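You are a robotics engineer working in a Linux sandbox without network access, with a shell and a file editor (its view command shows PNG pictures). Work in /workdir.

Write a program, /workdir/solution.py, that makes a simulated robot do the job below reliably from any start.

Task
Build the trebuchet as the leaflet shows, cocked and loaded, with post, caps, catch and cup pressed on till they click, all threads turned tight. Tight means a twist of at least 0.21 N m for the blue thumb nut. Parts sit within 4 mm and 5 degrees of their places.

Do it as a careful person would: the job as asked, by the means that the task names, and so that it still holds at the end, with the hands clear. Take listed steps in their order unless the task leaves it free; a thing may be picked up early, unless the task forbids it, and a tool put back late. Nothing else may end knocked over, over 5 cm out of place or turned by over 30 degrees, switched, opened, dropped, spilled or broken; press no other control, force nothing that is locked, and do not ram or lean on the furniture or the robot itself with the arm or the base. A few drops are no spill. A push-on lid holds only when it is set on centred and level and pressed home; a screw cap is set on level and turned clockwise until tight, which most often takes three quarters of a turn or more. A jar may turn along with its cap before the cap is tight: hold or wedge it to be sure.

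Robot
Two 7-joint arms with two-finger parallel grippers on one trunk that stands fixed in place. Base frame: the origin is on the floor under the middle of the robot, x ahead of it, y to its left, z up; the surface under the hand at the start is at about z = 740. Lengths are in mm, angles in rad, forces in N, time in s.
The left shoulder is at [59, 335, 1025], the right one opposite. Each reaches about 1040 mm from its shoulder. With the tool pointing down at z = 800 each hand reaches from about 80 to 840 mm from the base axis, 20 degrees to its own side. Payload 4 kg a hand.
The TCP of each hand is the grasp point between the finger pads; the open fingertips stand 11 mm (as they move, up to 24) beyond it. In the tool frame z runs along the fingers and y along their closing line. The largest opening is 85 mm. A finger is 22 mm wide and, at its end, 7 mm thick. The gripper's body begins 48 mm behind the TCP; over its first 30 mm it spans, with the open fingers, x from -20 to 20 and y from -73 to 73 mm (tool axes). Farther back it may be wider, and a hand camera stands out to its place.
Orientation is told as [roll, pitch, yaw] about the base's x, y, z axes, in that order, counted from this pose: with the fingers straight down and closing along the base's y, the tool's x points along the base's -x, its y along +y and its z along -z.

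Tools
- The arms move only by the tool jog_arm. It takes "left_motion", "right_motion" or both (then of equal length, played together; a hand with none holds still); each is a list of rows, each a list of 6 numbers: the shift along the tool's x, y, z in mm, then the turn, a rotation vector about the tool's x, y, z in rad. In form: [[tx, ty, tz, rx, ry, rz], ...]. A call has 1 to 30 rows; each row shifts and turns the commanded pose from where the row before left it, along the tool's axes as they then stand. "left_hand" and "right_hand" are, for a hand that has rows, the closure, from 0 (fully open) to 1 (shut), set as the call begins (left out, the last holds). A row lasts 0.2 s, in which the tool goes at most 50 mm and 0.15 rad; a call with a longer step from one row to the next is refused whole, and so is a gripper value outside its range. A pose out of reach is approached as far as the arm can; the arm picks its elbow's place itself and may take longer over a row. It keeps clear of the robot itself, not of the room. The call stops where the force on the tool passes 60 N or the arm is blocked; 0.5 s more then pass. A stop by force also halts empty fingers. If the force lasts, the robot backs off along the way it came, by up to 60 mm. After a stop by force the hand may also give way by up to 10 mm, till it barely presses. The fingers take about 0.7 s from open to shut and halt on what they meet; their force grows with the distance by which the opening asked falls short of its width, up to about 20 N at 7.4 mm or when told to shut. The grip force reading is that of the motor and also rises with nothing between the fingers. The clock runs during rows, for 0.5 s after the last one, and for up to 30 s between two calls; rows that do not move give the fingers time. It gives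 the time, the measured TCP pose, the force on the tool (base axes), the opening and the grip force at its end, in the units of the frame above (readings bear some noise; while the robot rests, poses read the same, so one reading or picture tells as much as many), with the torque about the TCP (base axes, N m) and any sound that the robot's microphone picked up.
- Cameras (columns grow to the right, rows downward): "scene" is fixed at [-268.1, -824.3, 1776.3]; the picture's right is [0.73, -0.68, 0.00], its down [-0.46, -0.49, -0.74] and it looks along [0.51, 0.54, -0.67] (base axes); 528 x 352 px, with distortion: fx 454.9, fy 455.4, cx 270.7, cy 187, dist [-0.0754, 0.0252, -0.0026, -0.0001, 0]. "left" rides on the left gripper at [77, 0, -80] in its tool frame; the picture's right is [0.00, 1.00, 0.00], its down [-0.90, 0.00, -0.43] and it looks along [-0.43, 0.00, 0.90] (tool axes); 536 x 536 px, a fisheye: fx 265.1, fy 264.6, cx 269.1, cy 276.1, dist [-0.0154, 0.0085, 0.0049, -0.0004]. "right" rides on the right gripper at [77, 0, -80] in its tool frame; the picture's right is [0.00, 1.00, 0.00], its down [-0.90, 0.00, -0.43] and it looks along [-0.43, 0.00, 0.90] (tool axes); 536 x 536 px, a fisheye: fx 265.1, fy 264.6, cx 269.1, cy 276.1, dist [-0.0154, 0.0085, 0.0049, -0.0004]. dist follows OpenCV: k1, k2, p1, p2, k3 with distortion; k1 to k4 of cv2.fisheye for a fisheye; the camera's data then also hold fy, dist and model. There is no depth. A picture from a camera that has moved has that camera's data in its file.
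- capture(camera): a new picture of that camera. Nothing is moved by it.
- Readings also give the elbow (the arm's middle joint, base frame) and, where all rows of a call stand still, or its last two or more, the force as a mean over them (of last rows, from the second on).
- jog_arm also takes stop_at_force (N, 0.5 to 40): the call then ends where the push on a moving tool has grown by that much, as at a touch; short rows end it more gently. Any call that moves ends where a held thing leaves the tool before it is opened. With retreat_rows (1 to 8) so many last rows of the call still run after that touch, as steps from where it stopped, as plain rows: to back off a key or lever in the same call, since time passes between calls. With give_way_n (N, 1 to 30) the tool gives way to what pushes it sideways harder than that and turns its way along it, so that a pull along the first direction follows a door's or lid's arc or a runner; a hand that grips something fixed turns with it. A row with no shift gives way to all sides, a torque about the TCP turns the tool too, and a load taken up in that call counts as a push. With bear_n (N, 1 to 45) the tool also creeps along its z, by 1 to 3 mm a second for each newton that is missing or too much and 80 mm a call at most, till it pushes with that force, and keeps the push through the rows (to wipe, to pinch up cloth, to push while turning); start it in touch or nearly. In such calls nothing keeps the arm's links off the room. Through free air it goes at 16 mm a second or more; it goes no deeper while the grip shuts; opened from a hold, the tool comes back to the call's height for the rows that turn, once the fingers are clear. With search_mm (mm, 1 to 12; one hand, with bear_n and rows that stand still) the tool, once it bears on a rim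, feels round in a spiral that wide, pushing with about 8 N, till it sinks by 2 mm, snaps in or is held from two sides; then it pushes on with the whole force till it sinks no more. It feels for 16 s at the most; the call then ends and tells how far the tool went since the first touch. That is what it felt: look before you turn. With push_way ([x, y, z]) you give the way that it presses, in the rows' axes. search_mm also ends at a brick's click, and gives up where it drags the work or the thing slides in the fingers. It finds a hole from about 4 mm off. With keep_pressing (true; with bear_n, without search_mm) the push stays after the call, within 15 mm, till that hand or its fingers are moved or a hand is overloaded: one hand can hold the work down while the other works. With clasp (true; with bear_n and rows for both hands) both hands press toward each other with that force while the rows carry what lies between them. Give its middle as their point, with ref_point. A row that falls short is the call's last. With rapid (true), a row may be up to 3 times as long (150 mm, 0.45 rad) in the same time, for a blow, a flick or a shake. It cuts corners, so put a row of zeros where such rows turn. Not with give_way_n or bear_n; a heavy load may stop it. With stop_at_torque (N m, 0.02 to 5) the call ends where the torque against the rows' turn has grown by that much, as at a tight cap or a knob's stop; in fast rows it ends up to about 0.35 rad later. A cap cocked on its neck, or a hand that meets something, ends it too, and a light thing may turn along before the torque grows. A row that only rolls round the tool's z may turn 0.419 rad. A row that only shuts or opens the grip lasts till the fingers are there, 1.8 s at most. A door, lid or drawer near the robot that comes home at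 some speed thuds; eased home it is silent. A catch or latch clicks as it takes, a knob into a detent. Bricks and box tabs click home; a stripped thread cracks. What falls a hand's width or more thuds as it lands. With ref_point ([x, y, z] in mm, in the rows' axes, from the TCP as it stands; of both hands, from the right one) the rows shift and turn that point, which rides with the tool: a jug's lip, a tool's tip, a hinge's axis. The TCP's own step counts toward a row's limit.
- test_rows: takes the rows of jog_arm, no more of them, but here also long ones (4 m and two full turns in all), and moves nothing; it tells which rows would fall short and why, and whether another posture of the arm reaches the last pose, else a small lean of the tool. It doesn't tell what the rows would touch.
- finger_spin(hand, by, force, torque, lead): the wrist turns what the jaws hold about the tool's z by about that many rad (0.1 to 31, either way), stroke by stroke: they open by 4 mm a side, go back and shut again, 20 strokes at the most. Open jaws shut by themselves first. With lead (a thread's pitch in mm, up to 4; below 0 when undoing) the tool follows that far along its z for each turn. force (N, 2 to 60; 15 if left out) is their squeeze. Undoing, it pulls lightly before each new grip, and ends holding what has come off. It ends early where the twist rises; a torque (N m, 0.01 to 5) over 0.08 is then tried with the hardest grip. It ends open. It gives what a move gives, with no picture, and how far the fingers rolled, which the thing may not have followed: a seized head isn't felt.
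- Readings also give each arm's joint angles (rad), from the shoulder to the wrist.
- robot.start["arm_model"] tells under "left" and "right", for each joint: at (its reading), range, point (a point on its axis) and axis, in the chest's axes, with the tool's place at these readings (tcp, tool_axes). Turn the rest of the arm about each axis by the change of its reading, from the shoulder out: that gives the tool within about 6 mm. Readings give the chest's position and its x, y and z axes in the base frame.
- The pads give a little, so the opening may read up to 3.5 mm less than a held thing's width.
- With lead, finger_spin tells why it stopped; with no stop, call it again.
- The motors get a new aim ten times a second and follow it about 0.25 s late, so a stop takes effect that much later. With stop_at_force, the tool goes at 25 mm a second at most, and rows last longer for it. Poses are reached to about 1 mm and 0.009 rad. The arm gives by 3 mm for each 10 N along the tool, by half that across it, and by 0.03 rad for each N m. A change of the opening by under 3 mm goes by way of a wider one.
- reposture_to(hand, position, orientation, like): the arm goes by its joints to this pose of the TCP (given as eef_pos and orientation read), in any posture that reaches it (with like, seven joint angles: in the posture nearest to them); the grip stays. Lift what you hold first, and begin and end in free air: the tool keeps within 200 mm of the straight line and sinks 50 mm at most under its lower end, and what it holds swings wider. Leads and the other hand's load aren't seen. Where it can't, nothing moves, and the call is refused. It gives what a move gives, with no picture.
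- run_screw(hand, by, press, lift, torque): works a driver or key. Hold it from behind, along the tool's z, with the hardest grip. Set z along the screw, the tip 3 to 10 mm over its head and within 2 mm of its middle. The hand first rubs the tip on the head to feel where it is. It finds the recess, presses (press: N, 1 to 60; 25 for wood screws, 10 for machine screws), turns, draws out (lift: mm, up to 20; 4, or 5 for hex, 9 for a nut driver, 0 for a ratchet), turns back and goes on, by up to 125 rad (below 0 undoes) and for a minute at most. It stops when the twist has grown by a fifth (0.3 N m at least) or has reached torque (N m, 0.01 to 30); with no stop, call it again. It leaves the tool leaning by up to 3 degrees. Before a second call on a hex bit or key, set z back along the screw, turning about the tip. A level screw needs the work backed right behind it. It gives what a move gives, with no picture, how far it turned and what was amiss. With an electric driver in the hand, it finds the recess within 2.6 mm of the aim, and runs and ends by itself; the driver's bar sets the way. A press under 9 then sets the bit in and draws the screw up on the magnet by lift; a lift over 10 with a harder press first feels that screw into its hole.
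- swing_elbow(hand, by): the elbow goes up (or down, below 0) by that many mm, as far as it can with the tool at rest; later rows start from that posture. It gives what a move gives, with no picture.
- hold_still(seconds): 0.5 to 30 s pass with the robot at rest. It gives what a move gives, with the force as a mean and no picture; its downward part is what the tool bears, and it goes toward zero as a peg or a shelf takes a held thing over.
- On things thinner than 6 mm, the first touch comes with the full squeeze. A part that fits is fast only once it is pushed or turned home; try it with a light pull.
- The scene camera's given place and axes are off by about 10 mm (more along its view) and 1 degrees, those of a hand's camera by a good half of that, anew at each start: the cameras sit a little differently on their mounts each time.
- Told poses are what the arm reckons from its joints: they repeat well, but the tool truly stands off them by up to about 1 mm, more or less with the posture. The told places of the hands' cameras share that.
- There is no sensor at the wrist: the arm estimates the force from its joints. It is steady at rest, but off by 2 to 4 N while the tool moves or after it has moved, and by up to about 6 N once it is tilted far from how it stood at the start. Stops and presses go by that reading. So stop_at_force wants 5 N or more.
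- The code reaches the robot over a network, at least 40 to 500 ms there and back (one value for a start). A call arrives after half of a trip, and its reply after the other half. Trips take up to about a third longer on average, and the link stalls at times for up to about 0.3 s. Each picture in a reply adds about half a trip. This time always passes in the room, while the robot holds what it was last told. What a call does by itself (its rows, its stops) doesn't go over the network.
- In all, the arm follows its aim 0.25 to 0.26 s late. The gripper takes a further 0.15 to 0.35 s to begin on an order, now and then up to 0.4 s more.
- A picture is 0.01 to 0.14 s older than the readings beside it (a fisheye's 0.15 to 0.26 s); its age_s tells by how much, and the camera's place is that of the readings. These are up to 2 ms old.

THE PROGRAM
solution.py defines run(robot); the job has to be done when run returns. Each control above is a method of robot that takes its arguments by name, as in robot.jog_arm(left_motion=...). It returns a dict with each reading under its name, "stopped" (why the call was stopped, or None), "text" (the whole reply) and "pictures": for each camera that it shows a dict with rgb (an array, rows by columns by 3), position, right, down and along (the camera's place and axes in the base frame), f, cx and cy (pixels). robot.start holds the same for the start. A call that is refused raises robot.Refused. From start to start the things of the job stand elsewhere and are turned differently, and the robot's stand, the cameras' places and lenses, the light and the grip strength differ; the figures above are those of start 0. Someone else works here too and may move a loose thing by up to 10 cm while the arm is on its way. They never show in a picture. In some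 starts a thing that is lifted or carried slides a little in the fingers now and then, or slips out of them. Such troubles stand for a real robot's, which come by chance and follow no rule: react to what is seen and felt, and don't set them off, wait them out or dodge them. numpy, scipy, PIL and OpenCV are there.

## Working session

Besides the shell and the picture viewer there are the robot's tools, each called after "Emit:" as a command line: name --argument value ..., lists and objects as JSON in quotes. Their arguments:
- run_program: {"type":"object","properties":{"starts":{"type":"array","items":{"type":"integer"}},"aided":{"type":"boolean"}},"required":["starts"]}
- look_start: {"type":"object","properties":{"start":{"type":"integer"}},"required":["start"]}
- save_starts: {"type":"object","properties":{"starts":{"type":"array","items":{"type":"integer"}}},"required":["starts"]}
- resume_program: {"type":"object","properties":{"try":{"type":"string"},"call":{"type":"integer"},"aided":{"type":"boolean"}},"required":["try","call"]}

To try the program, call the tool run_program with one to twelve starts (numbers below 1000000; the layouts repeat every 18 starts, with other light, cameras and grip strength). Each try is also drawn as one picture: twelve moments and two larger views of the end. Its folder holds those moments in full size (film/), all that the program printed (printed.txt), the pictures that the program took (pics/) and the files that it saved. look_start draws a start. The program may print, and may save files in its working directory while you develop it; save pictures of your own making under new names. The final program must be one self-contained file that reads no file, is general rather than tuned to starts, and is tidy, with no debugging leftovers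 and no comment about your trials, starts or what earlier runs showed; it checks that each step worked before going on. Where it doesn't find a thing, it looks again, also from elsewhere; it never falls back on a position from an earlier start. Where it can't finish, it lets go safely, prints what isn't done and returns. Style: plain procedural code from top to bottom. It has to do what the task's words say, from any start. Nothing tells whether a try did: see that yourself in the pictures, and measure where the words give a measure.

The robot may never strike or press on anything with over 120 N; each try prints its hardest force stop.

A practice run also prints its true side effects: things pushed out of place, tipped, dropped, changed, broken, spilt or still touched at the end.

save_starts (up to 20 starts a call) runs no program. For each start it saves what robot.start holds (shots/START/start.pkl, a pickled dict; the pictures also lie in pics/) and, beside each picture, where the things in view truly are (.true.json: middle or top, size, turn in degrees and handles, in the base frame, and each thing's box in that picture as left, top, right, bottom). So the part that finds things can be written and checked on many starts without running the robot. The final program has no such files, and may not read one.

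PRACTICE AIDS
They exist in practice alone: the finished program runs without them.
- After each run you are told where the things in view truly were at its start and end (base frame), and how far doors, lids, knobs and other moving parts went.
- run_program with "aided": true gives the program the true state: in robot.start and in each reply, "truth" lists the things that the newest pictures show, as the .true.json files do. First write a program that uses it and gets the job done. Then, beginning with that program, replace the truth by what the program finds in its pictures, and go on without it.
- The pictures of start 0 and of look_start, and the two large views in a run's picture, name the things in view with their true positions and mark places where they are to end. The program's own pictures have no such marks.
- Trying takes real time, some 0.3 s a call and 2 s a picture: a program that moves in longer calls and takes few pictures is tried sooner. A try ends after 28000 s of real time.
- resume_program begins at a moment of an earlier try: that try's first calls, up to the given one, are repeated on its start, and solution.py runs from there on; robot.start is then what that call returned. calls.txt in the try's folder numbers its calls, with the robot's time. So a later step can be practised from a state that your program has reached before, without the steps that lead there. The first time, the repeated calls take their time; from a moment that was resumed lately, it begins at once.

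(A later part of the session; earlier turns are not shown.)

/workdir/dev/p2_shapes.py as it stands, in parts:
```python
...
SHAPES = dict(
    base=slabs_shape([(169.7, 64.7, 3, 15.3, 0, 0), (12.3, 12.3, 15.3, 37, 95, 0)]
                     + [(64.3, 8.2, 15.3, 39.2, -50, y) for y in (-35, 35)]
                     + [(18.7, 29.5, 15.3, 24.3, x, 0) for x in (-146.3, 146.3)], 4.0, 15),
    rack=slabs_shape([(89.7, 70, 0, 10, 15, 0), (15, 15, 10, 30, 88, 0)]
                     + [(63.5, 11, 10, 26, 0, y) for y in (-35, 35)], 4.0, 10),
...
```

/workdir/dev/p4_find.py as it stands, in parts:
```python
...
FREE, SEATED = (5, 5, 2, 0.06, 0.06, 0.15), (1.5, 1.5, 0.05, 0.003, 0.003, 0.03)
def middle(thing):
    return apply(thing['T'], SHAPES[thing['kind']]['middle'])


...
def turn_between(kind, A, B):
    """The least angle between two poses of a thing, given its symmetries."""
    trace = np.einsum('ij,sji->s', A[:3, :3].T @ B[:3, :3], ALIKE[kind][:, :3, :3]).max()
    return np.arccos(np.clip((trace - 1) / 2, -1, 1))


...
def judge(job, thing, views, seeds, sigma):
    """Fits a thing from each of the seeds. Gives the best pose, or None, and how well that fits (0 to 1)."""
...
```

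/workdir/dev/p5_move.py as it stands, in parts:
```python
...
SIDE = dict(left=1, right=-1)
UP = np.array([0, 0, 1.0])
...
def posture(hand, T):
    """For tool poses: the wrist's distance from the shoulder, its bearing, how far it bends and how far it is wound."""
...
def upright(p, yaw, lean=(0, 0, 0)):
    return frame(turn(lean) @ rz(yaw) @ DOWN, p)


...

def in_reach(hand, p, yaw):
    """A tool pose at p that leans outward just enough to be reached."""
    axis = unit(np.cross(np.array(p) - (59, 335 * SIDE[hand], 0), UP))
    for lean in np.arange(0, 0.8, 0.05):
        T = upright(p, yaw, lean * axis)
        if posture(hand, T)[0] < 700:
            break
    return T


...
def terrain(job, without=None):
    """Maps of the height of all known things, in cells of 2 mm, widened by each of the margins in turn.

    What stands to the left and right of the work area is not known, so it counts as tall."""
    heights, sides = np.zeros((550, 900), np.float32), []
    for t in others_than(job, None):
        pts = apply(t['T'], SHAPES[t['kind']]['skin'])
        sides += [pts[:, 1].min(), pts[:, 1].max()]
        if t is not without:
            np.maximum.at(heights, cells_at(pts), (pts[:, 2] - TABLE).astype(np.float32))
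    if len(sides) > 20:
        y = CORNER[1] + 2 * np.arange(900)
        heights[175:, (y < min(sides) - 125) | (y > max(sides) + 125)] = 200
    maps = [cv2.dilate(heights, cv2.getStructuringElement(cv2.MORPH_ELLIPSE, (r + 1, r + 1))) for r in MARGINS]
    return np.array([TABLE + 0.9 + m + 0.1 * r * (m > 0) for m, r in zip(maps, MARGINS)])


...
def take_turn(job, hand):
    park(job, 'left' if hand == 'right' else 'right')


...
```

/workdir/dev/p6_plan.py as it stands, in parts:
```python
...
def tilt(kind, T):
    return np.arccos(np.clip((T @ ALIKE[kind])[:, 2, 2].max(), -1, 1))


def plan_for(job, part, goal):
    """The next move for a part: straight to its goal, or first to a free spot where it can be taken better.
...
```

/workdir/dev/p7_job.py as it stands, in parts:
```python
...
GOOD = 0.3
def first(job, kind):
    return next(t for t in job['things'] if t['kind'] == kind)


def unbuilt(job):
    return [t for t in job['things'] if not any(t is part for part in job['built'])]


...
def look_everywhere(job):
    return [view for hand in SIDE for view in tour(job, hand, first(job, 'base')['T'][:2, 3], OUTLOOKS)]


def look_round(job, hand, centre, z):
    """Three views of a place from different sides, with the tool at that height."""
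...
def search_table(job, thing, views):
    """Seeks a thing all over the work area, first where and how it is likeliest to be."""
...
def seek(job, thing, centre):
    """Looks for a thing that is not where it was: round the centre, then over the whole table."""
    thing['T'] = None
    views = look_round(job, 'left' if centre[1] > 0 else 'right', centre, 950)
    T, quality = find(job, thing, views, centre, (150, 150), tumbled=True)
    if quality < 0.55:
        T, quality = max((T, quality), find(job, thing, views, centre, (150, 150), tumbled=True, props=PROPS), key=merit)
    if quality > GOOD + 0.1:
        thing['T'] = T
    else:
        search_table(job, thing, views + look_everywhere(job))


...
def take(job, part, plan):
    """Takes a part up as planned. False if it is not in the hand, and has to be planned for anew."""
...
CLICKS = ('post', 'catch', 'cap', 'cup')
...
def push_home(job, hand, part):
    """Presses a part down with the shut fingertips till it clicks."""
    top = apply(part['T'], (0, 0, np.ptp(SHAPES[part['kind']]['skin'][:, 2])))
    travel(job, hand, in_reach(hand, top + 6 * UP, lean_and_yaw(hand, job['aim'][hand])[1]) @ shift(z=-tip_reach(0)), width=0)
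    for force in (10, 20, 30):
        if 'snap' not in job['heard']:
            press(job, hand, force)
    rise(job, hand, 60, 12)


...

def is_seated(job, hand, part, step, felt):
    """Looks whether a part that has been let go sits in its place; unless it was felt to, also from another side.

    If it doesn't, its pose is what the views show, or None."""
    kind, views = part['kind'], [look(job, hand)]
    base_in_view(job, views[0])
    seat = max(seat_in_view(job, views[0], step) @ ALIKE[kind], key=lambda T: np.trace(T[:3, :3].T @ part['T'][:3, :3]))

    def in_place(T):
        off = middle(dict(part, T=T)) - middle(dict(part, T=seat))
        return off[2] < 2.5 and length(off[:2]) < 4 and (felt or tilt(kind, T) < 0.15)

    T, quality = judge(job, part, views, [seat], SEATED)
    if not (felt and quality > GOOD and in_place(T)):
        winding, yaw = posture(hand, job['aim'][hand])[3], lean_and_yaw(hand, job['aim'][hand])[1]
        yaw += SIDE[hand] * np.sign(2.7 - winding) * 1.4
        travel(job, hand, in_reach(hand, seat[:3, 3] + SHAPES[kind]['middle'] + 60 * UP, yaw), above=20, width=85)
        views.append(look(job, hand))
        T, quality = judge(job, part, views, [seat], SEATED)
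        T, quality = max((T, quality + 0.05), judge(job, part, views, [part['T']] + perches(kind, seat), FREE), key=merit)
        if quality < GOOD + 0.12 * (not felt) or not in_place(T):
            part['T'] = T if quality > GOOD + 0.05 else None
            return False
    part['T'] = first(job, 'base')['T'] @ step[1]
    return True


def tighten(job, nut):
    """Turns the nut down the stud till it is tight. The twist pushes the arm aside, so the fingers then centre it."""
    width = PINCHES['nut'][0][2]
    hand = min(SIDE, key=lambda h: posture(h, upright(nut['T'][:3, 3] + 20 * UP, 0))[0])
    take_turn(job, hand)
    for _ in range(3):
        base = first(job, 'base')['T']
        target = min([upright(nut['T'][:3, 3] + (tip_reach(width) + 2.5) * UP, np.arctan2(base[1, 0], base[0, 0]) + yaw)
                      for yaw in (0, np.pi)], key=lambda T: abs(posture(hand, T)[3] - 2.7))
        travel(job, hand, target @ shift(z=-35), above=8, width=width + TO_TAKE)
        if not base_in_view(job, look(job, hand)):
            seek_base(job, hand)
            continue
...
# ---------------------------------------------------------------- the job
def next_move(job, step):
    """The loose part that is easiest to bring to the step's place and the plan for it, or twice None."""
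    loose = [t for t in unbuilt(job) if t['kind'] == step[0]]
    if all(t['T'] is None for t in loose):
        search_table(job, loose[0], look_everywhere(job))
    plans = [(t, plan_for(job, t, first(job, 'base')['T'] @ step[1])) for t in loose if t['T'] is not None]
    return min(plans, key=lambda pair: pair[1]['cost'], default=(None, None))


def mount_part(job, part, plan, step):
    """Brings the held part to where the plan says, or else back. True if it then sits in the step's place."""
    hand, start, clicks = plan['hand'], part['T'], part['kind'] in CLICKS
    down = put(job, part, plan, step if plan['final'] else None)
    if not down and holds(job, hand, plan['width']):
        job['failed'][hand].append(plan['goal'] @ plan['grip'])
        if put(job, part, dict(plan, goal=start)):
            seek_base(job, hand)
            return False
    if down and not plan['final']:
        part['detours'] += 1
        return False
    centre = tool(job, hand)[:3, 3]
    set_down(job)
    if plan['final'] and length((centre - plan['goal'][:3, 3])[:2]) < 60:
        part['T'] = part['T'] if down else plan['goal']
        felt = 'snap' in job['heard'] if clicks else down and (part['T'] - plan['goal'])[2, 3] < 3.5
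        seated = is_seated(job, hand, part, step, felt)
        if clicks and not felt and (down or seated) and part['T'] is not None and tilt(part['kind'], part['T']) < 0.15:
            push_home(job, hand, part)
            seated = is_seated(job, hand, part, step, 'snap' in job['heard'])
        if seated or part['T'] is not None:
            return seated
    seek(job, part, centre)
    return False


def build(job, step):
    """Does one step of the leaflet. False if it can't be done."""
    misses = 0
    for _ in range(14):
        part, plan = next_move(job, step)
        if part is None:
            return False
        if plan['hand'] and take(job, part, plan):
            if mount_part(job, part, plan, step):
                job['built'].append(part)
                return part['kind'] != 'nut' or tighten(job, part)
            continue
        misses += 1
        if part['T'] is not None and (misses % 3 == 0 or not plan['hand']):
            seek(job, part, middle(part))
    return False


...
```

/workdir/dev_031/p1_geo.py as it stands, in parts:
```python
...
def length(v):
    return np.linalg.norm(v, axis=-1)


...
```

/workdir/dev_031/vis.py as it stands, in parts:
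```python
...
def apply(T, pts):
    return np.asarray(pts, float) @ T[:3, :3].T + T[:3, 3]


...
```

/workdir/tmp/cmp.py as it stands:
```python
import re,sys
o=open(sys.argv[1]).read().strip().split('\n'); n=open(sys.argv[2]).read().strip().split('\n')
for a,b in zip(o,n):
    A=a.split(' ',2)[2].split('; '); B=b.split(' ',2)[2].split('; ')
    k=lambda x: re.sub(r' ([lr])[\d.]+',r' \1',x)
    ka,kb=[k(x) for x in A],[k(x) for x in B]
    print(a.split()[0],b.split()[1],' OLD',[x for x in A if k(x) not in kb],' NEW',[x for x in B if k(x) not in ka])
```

```bash
cd /workdir; python3 - <<'E'
def sub(f,a,b):
    s=open(f).read(); assert s.count(a)==1,(f,a,s.count(a)); open(f,'w').write(s.replace(a,b))
sub('dev/p5_move.py','0.1 * r * (m > 0)','0.15 * r * (m > 0)')
sub('dev/p7_job.py','''def is_seated(job, hand, part, step, felt):''','''def in_place(kind, T, seat):
    off = apply(T, SHAPES[kind]['middle']) - apply(seat, SHAPES[kind]['middle'])
    return off[2] < 2.5 and length(off[:2]) < 4


def is_seated(job, hand, part, step, felt):''')
sub('dev/p7_job.py','''
    def in_place(T):
        off = middle(dict(part, T=T)) - middle(dict(part, T=seat))
        return off[2] < 2.5 and length(off[:2]) < 4 and (felt or tilt(kind, T) < 0.15)

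    T, quality = judge(job, part, views, [seat], SEATED)
    if not (felt and quality > GOOD and in_place(T)):''','''    T, quality = judge(job, part, views, [seat], SEATED)
    if not (felt and quality > GOOD and in_place(kind, T, seat)):''')
sub('dev/p7_job.py','''        if quality < GOOD + 0.12 * (not felt) or not in_place(T):
            part['T'] = T if quality > GOOD + 0.05 else None
            return False
''','''        if quality < GOOD + 0.12 * (not felt):
            part['T'] = None
            return False
        if not (in_place(kind, T, seat) and (felt or tilt(kind, T) < 0.15)):
            part['T'] = T
            return False
''')
sub('dev/p7_job.py','''    if plan['final'] and length((centre - plan['goal'][:3, 3])[:2]) < 60:''','''    if down or plan['final'] and length((centre - plan['goal'][:3, 3])[:2]) < 60:''')
sub('dev/p7_job.py','''    hand = min(SIDE, key=lambda h: posture(h, upright(nut['T'][:3, 3] + 20 * UP, 0))[0])
''','''    hand = nearer_hand(middle(nut))
''')
sub('dev/p5_move.py','''def in_reach(hand, p, yaw):''','''def nearer_hand(p):
    return 'left' if p[1] > 0 else 'right'


def in_reach(hand, p, yaw):''')
sub('dev/p7_job.py','''look_round(job, 'left' if centre[1] > 0 else 'right', centre, 950)''','''look_round(job, nearer_hand(centre), centre, 950)''')
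sub('dev/p7_job.py','''    """Presses a part down with the shut fingertips till it clicks."""
''','''    """Presses a part down with the shut fingertips till it clicks."""
    take_turn(job, hand)
    job['heard'] = ''
''')
sub('dev/p7_job.py','''def next_move(job, step):
    """The loose part that is easiest to bring to the step's place and the plan for it, or twice None."""
    loose = [t for t in unbuilt(job) if t['kind'] == step[0]]
    if all(t['T'] is None for t in loose):
        search_table(job, loose[0], look_everywhere(job))
    plans = [(t, plan_for(job, t, first(job, 'base')['T'] @ step[1])) for t in loose if t['T'] is not None]
    return min(plans, key=lambda pair: pair[1]['cost'], default=(None, None))
''','''def next_move(job, step):
    """The loose part that is easiest to bring to the step's place, or None, and the plan for it unless it is there."""
    kind, seat = step[0], first(job, 'base')['T'] @ step[1]
    loose = [t for t in unbuilt(job) if t['kind'] == kind]
    if all(t['T'] is None for t in loose):
        search_table(job, loose[0], look_everywhere(job))
    loose = [t for t in loose if t['T'] is not None]
    for part in loose:
        if in_place(kind, part['T'], seat) and turn_between(kind, part['T'], seat) < 0.15:
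            return part, None
    return min([(t, plan_for(job, t, seat)) for t in loose], key=lambda pair: pair[1]['cost'], default=(None, None))
''')
sub('dev/p7_job.py','''        if plan['hand'] and take(job, part, plan):
            if mount_part(job, part, plan, step):
                job['built'].append(part)
                return part['kind'] != 'nut' or tighten(job, part)
            continue
        misses += 1
        if part['T'] is not None and (misses % 3 == 0 or not plan['hand']):
            seek(job, part, middle(part))
    return False
''','''        if plan and not (plan['hand'] and take(job, part, plan)):
            misses += 1
            if part['T'] is not None and (misses % 3 == 0 or not plan['hand']):
                seek(job, part, middle(part))
        elif not plan or mount_part(job, part, plan, step):
            if not plan and part['kind'] in CLICKS:
                push_home(job, nearer_hand(middle(part)), part)
            job['built'].append(part)
            return part['kind'] != 'nut' or tighten(job, part)
    return False
''')
E
(python3 dev/t_plan.py $(seq 0 8) > tmp/p0.txt 2>&1 & python3 dev/t_plan.py $(seq 9 17) > tmp/p1.txt 2>&1; wait); cat tmp/p0.txt tmp/p1.txt > tmp/plan_new.txt;python3 tmp/cmp.py tmp/plan_old.txt tmp/plan_new.txt | tr -d "'" | sed 's/disc [lr][0-9.]* w40 t[23]\(, \|\)//g'; tools/pr.sh 032_start79 165 | awk '/TAKE post/{f=1} f' | grep -v 'down free\|TRUTH' | sed -n 55,100p | cut -c1-130
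```

```text
0 28s  OLD [block r1.9 w50 t14, tie>> l9.7 w14 t5 L15, nut r0.7 w30 t12, ball r0.2 w52 t15]  NEW [block r1.8 w50 t18, tie>> l11.1 w14 t4 L15, nut r1.1 w30 t2, ball r0.2 w52 t12]
1 17s  OLD [block r1.9 w50 t14, ball r0.2 w52 t15]  NEW [block r1.8 w50 t18, ball r0.2 w52 t12]
2 21s  OLD [block r1.9 w50 t14, nut r1.6 w30 t5 L15, ball r0.2 w52 t15]  NEW [block r1.8 w50 t18, nut r2.0 w30 t2, ball r0.2 w52 t12]
3 18s  OLD [block r1.9 w50 t14, block r2.7 w50 t14 L15, ball r0.2 w52 t15]  NEW [block r1.8 w50 t18, block r2.7 w50 t15 L15, ball r0.2 w52 t12]
4 17s  OLD [block r1.9 w50 t14, cap l3.8 w14 t6, nut r0.7 w30 t12, ball r0.2 w52 t15]  NEW [block r1.8 w50 t18, tie r4.7 w14 t2, cap r4.3 w14 t6, nut r1.1 w30 t2, ball r0.2 w52 t12]
5 16s  OLD [block r1.9 w50 t14, block r2.4 w50 t14, tower l1.0 w28 t125 L15, ball r0.2 w52 t15]  NEW [block r1.8 w50 t18, block r2.3 w50 t18, tower l0.3 w28 t125, ball r0.2 w52 t12]
6 21s  OLD [block r1.9 w50 t14, cap l4.2 w14 t6 L15, ball r0.6 w52 t18 L15]  NEW [block r1.8 w50 t18, cap l4.4 w34 t5 L15, ball r0.6 w52 t15 L15]
7 32s  OLD [block r1.9 w50 t14, tie>> l8.5 w14 t2, nut r1.6 w30 t5 L15, ball r0.2 w52 t15]  NEW [block r1.8 w50 t18, tie>> r9.8 w14 t7, nut r2.0 w30 t2, ball r0.2 w52 t12]
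8 13s  OLD [block l1.9 w50 t14, arm l1.2 w16 t-6 L15, disc r3.6 w40 t6 L15, ball r0.2 w52 t15]  NEW [block r1.8 w50 t18, arm l1.2 w16 t-7 L15, disc r4.5 w40 t4 L15, ball r0.2 w52 t12]
9 15s  OLD [block r1.9 w50 t14, block r1.9 w30 t14, nut r0.7 w30 t12, ball r0.2 w52 t15]  NEW [block r1.8 w50 t18, block r1.8 w30 t18, nut r1.1 w30 t2, ball r0.2 w52 t12]
10 19s  OLD [block r1.9 w50 t14, ball r0.2 w52 t15]  NEW [block r1.8 w50 t18, ball r0.2 w52 t12]
11 14s  OLD [block r1.9 w50 t14, block l1.9 w30 t18, ball r0.2 w52 t15]  NEW [block r1.8 w50 t18, block r1.8 w30 t18, ball r0.2 w52 t12]
12 12s  OLD [block r1.9 w50 t14, ball r0.2 w52 t15]  NEW [block r1.8 w50 t18, ball r0.2 w52 t12]
13 22s  OLD [block r1.9 w50 t14, arm l1.6 w16 t-6 L15, ball r0.2 w52 t15]  NEW [block r1.8 w50 t18, arm l1.6 w16 t-7 L15, ball r0.2 w52 t12]
14 20s  OLD [block r1.9 w50 t14, ball r0.5 w52 t15]  NEW [block r1.8 w50 t18, ball r0.5 w52 t12]
15 21s  OLD [block r1.9 w50 t14, block r3.6 w50 t18 L30, cap r4.2 w14 t6 L15, cap l3.4 w34 t2, disc r2.4 w40 t4 L15, ball r0.2 w52 t15]  NEW [block r1.8 w50 t18, block r3.6 w50 t17 L30, cap l4.4 w34 t5 L15, cap r3.4 w34 t2, ball r0.2 w52 t12]
16 20s  OLD [block r1.9 w50 t14, tie l3.9 w14 t2, tie l3.9 w14 t2, ball r0.2 w52 t15]  NEW [block r1.8 w50 t18, tie r4.5 w14 t2, tie r4.5 w14 t2, ball r0.2 w52 t12]
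17 19s  OLD [block r1.9 w50 t14, cap l4.2 w14 t6 L15, disc r2.4 w40 t4 L15, ball r0.2 w52 t15]  NEW [block r1.8 w50 t18, tie r4.5 w14 t2, ball r0.2 w52 t12]
[832s c363 v73] press 8 {} [1.6 -0.1 -1.4] F [-0.8 -6.5 -4]
[834s c364 v73] PUT False
[836s c365 v73] down TOUCH [0.7 -2.6 30.2] r0.2 F [1.2 -3 -8.6]
[842s c370 v74] base [0 -3.9] err[0.6 -0.3 2.1]
[842s c370 v74] judge post 1 1 q0.61 [585.4 -201.2 755.2] y85 t0.2 err[0.1 -0.1 0.4]
[850s c373 v75] judge post 2 1 q0.38 [584.7 -201.2 755.2] y85 t0.2 err[-0.2 0 0.4]
[850s c373 v75] judge post 2 13 q0.38 [584.7 -201.2 755.1] y85 t0.2 err[-0.2 0 0.4]
[850s c373 v75] IS_SEATED True
[856s c375 v75] press 10 {} [0.4 -0.2 -13.1] F [0 -2.2 5.9]
[858s c376 v75] press 20 {} [0.1 0 -0.2] F [-4.8 -3.5 20.4]
[860s c377 v75] press 30 {} [0.1 0.1 -0.1] F [-6.6 -4.8 29.2]
[862s c378 v75] PUSH_HOME None
[863s c380 v76] judge post 1 1 q0.29 [584.5 -200.3 755.2] y-94 t0.2 err[-0.3 0.6 0.4]
[869s c383 v77] judge post 2 1 q0.32 [584.4 -200.4 755.2] y-94 t0.2 err[-0.4 0.5 0.5]
[869s c383 v77] judge post 2 13 q0.33 [584.4 -200.4 755.3] y-94 t0.2 err[-0.4 0.5 0.5]
[869s c383 v77] IS_SEATED False
[869s c383 v77] TAKE post right cost0.4 w31 tips[0 0 129] [584.8 -200.6 907.9] y86 t0.2 
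[877s c386 v78] judge post 1 1 q0.43 [584.3 -200.4 755.2] y-95 t0.2 err[-0.5 0.5 0.5]
[877s c386 v78] judge post 1 10 q0.09 [563.1 -234.8 755.3] y160 t0.0 err[-21.9 -33.8 0.6]
[892s c393 v79] taken 31.2 [0.3 0 -0.2]
[895s c396 v80] inhand s0.66 [3.2 0.1 1.7] [-0.1 -12.2 -0.6] err[0.3 -0.5 -0.8] tilt12
[895s c396 v80] base NOFIT err[0.3 32.2 -30.9] tilt12
[895s c396 v80] PUT False
[900s c399 v81] inhand NOFIT
[900s c399 v81] PUT False
[905s c400 v81] down TOUCH [-1.1 -1.1 2.3] r1.0 F [1.7 -1.1 -7.9]
[911s c405 v82] base [-0.4 -1.7] err[0 -0.5 2.1]
[911s c405 v82] judge post 1 1 q0.44 [583.4 -202.4 755.2] y-95 t0.1 err[-0.6 -0.3 0.5]
[918s c408 v83] judge post 2 1 q0.34 [583.5 -201.9 755.3] y-94 t0.1 err[-0.5 0 0.5]
[918s c408 v83] judge post 2 13 q0.35 [583.4 -202 755.8] y-94 t0.0 err[-0.5 0 1.1]
[918s c408 v83] IS_SEATED False
[918s c408 v83] TAKE post right cost0.7 w31 tips[0 0 129] [583.4 -202.1 907.9] y-94 t0.1 
[929s c412 v84] judge post 1 1 q0.77 [584 -201.9 755.3] y85 t0.1 err[-0.1 0 0.5]
[942s c419 v85] taken 30.8 [0 0 0.3]
[946s c422 v86] inhand s0.47 [0 -0.2 -3.3] [-0.6 0.2 0.6] err[0.3 13 2.6] tilt12
[946s c422 v86] base NOFIT err[1 31.5 -30.9] tilt12
[946s c422 v86] PUT False
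[951s c425 v87] inhand s0.56 [0.3 0.2 -3.7] [-0.7 -0.4 -2.8] err[-0.3 12.8 2.6] tilt12
[956s c427 v87] down TOUCH [-0.2 -1.1 20.4] r1.0 F [1.7 -0.7 -8.1]
[958s c428 v87] press 8 {} [-0.2 -1.4 -2.5] F [0.8 -4.3 -4.5]
[961s c431 v88] inhand s0.72 [-0.5 0.1 0.1] [0 5.7 -0.3] err[0.5 0.8 1.3] tilt7
[966s c433 v88] down TOUCH [1.2 -1.7 33] r0.6 F [1.5 -2.9 -7.4]
[967s c434 v88] press 8 {} [-0.2 -0.6 -0.5] F [0.8 -5.5 -4]
[970s c437 v89] inhand s0.52 [0.2 0.4 -3.1] [-0.8 -0.5 -3.1] err[-0.2 15.1 5] tilt8
[975s c439 v89] down TOUCH [-0.5 -5 31.1] r1.2 F [1 -1.2 -9.3]
[976s c440 v89] press 8 {} [0.6 -1.6 -2.6] F [0.9 -4.9 -4.6]
```

```bash
cd /workdir; wc -l dev/p*.py; cat tools/mk.sh
```

```text
   73 dev/p1_geo.py
  185 dev/p2_shapes.py
  202 dev/p3_vision.py
  276 dev/p4_find.py
  219 dev/p5_move.py
  158 dev/p6_plan.py
  530 dev/p7_job.py
 1643 total
#!/bin/bash
cd /workdir; cat dev/p[1-9]_*.py > solution.py
for f in "$@"; do cat dev/$f.py >> solution.py; done
python3 -m pyflakes solution.py 2>/dev/null; python3 -c "import ast;ast.parse(open('/workdir/solution.py').read())"; wc -l solution.py
```

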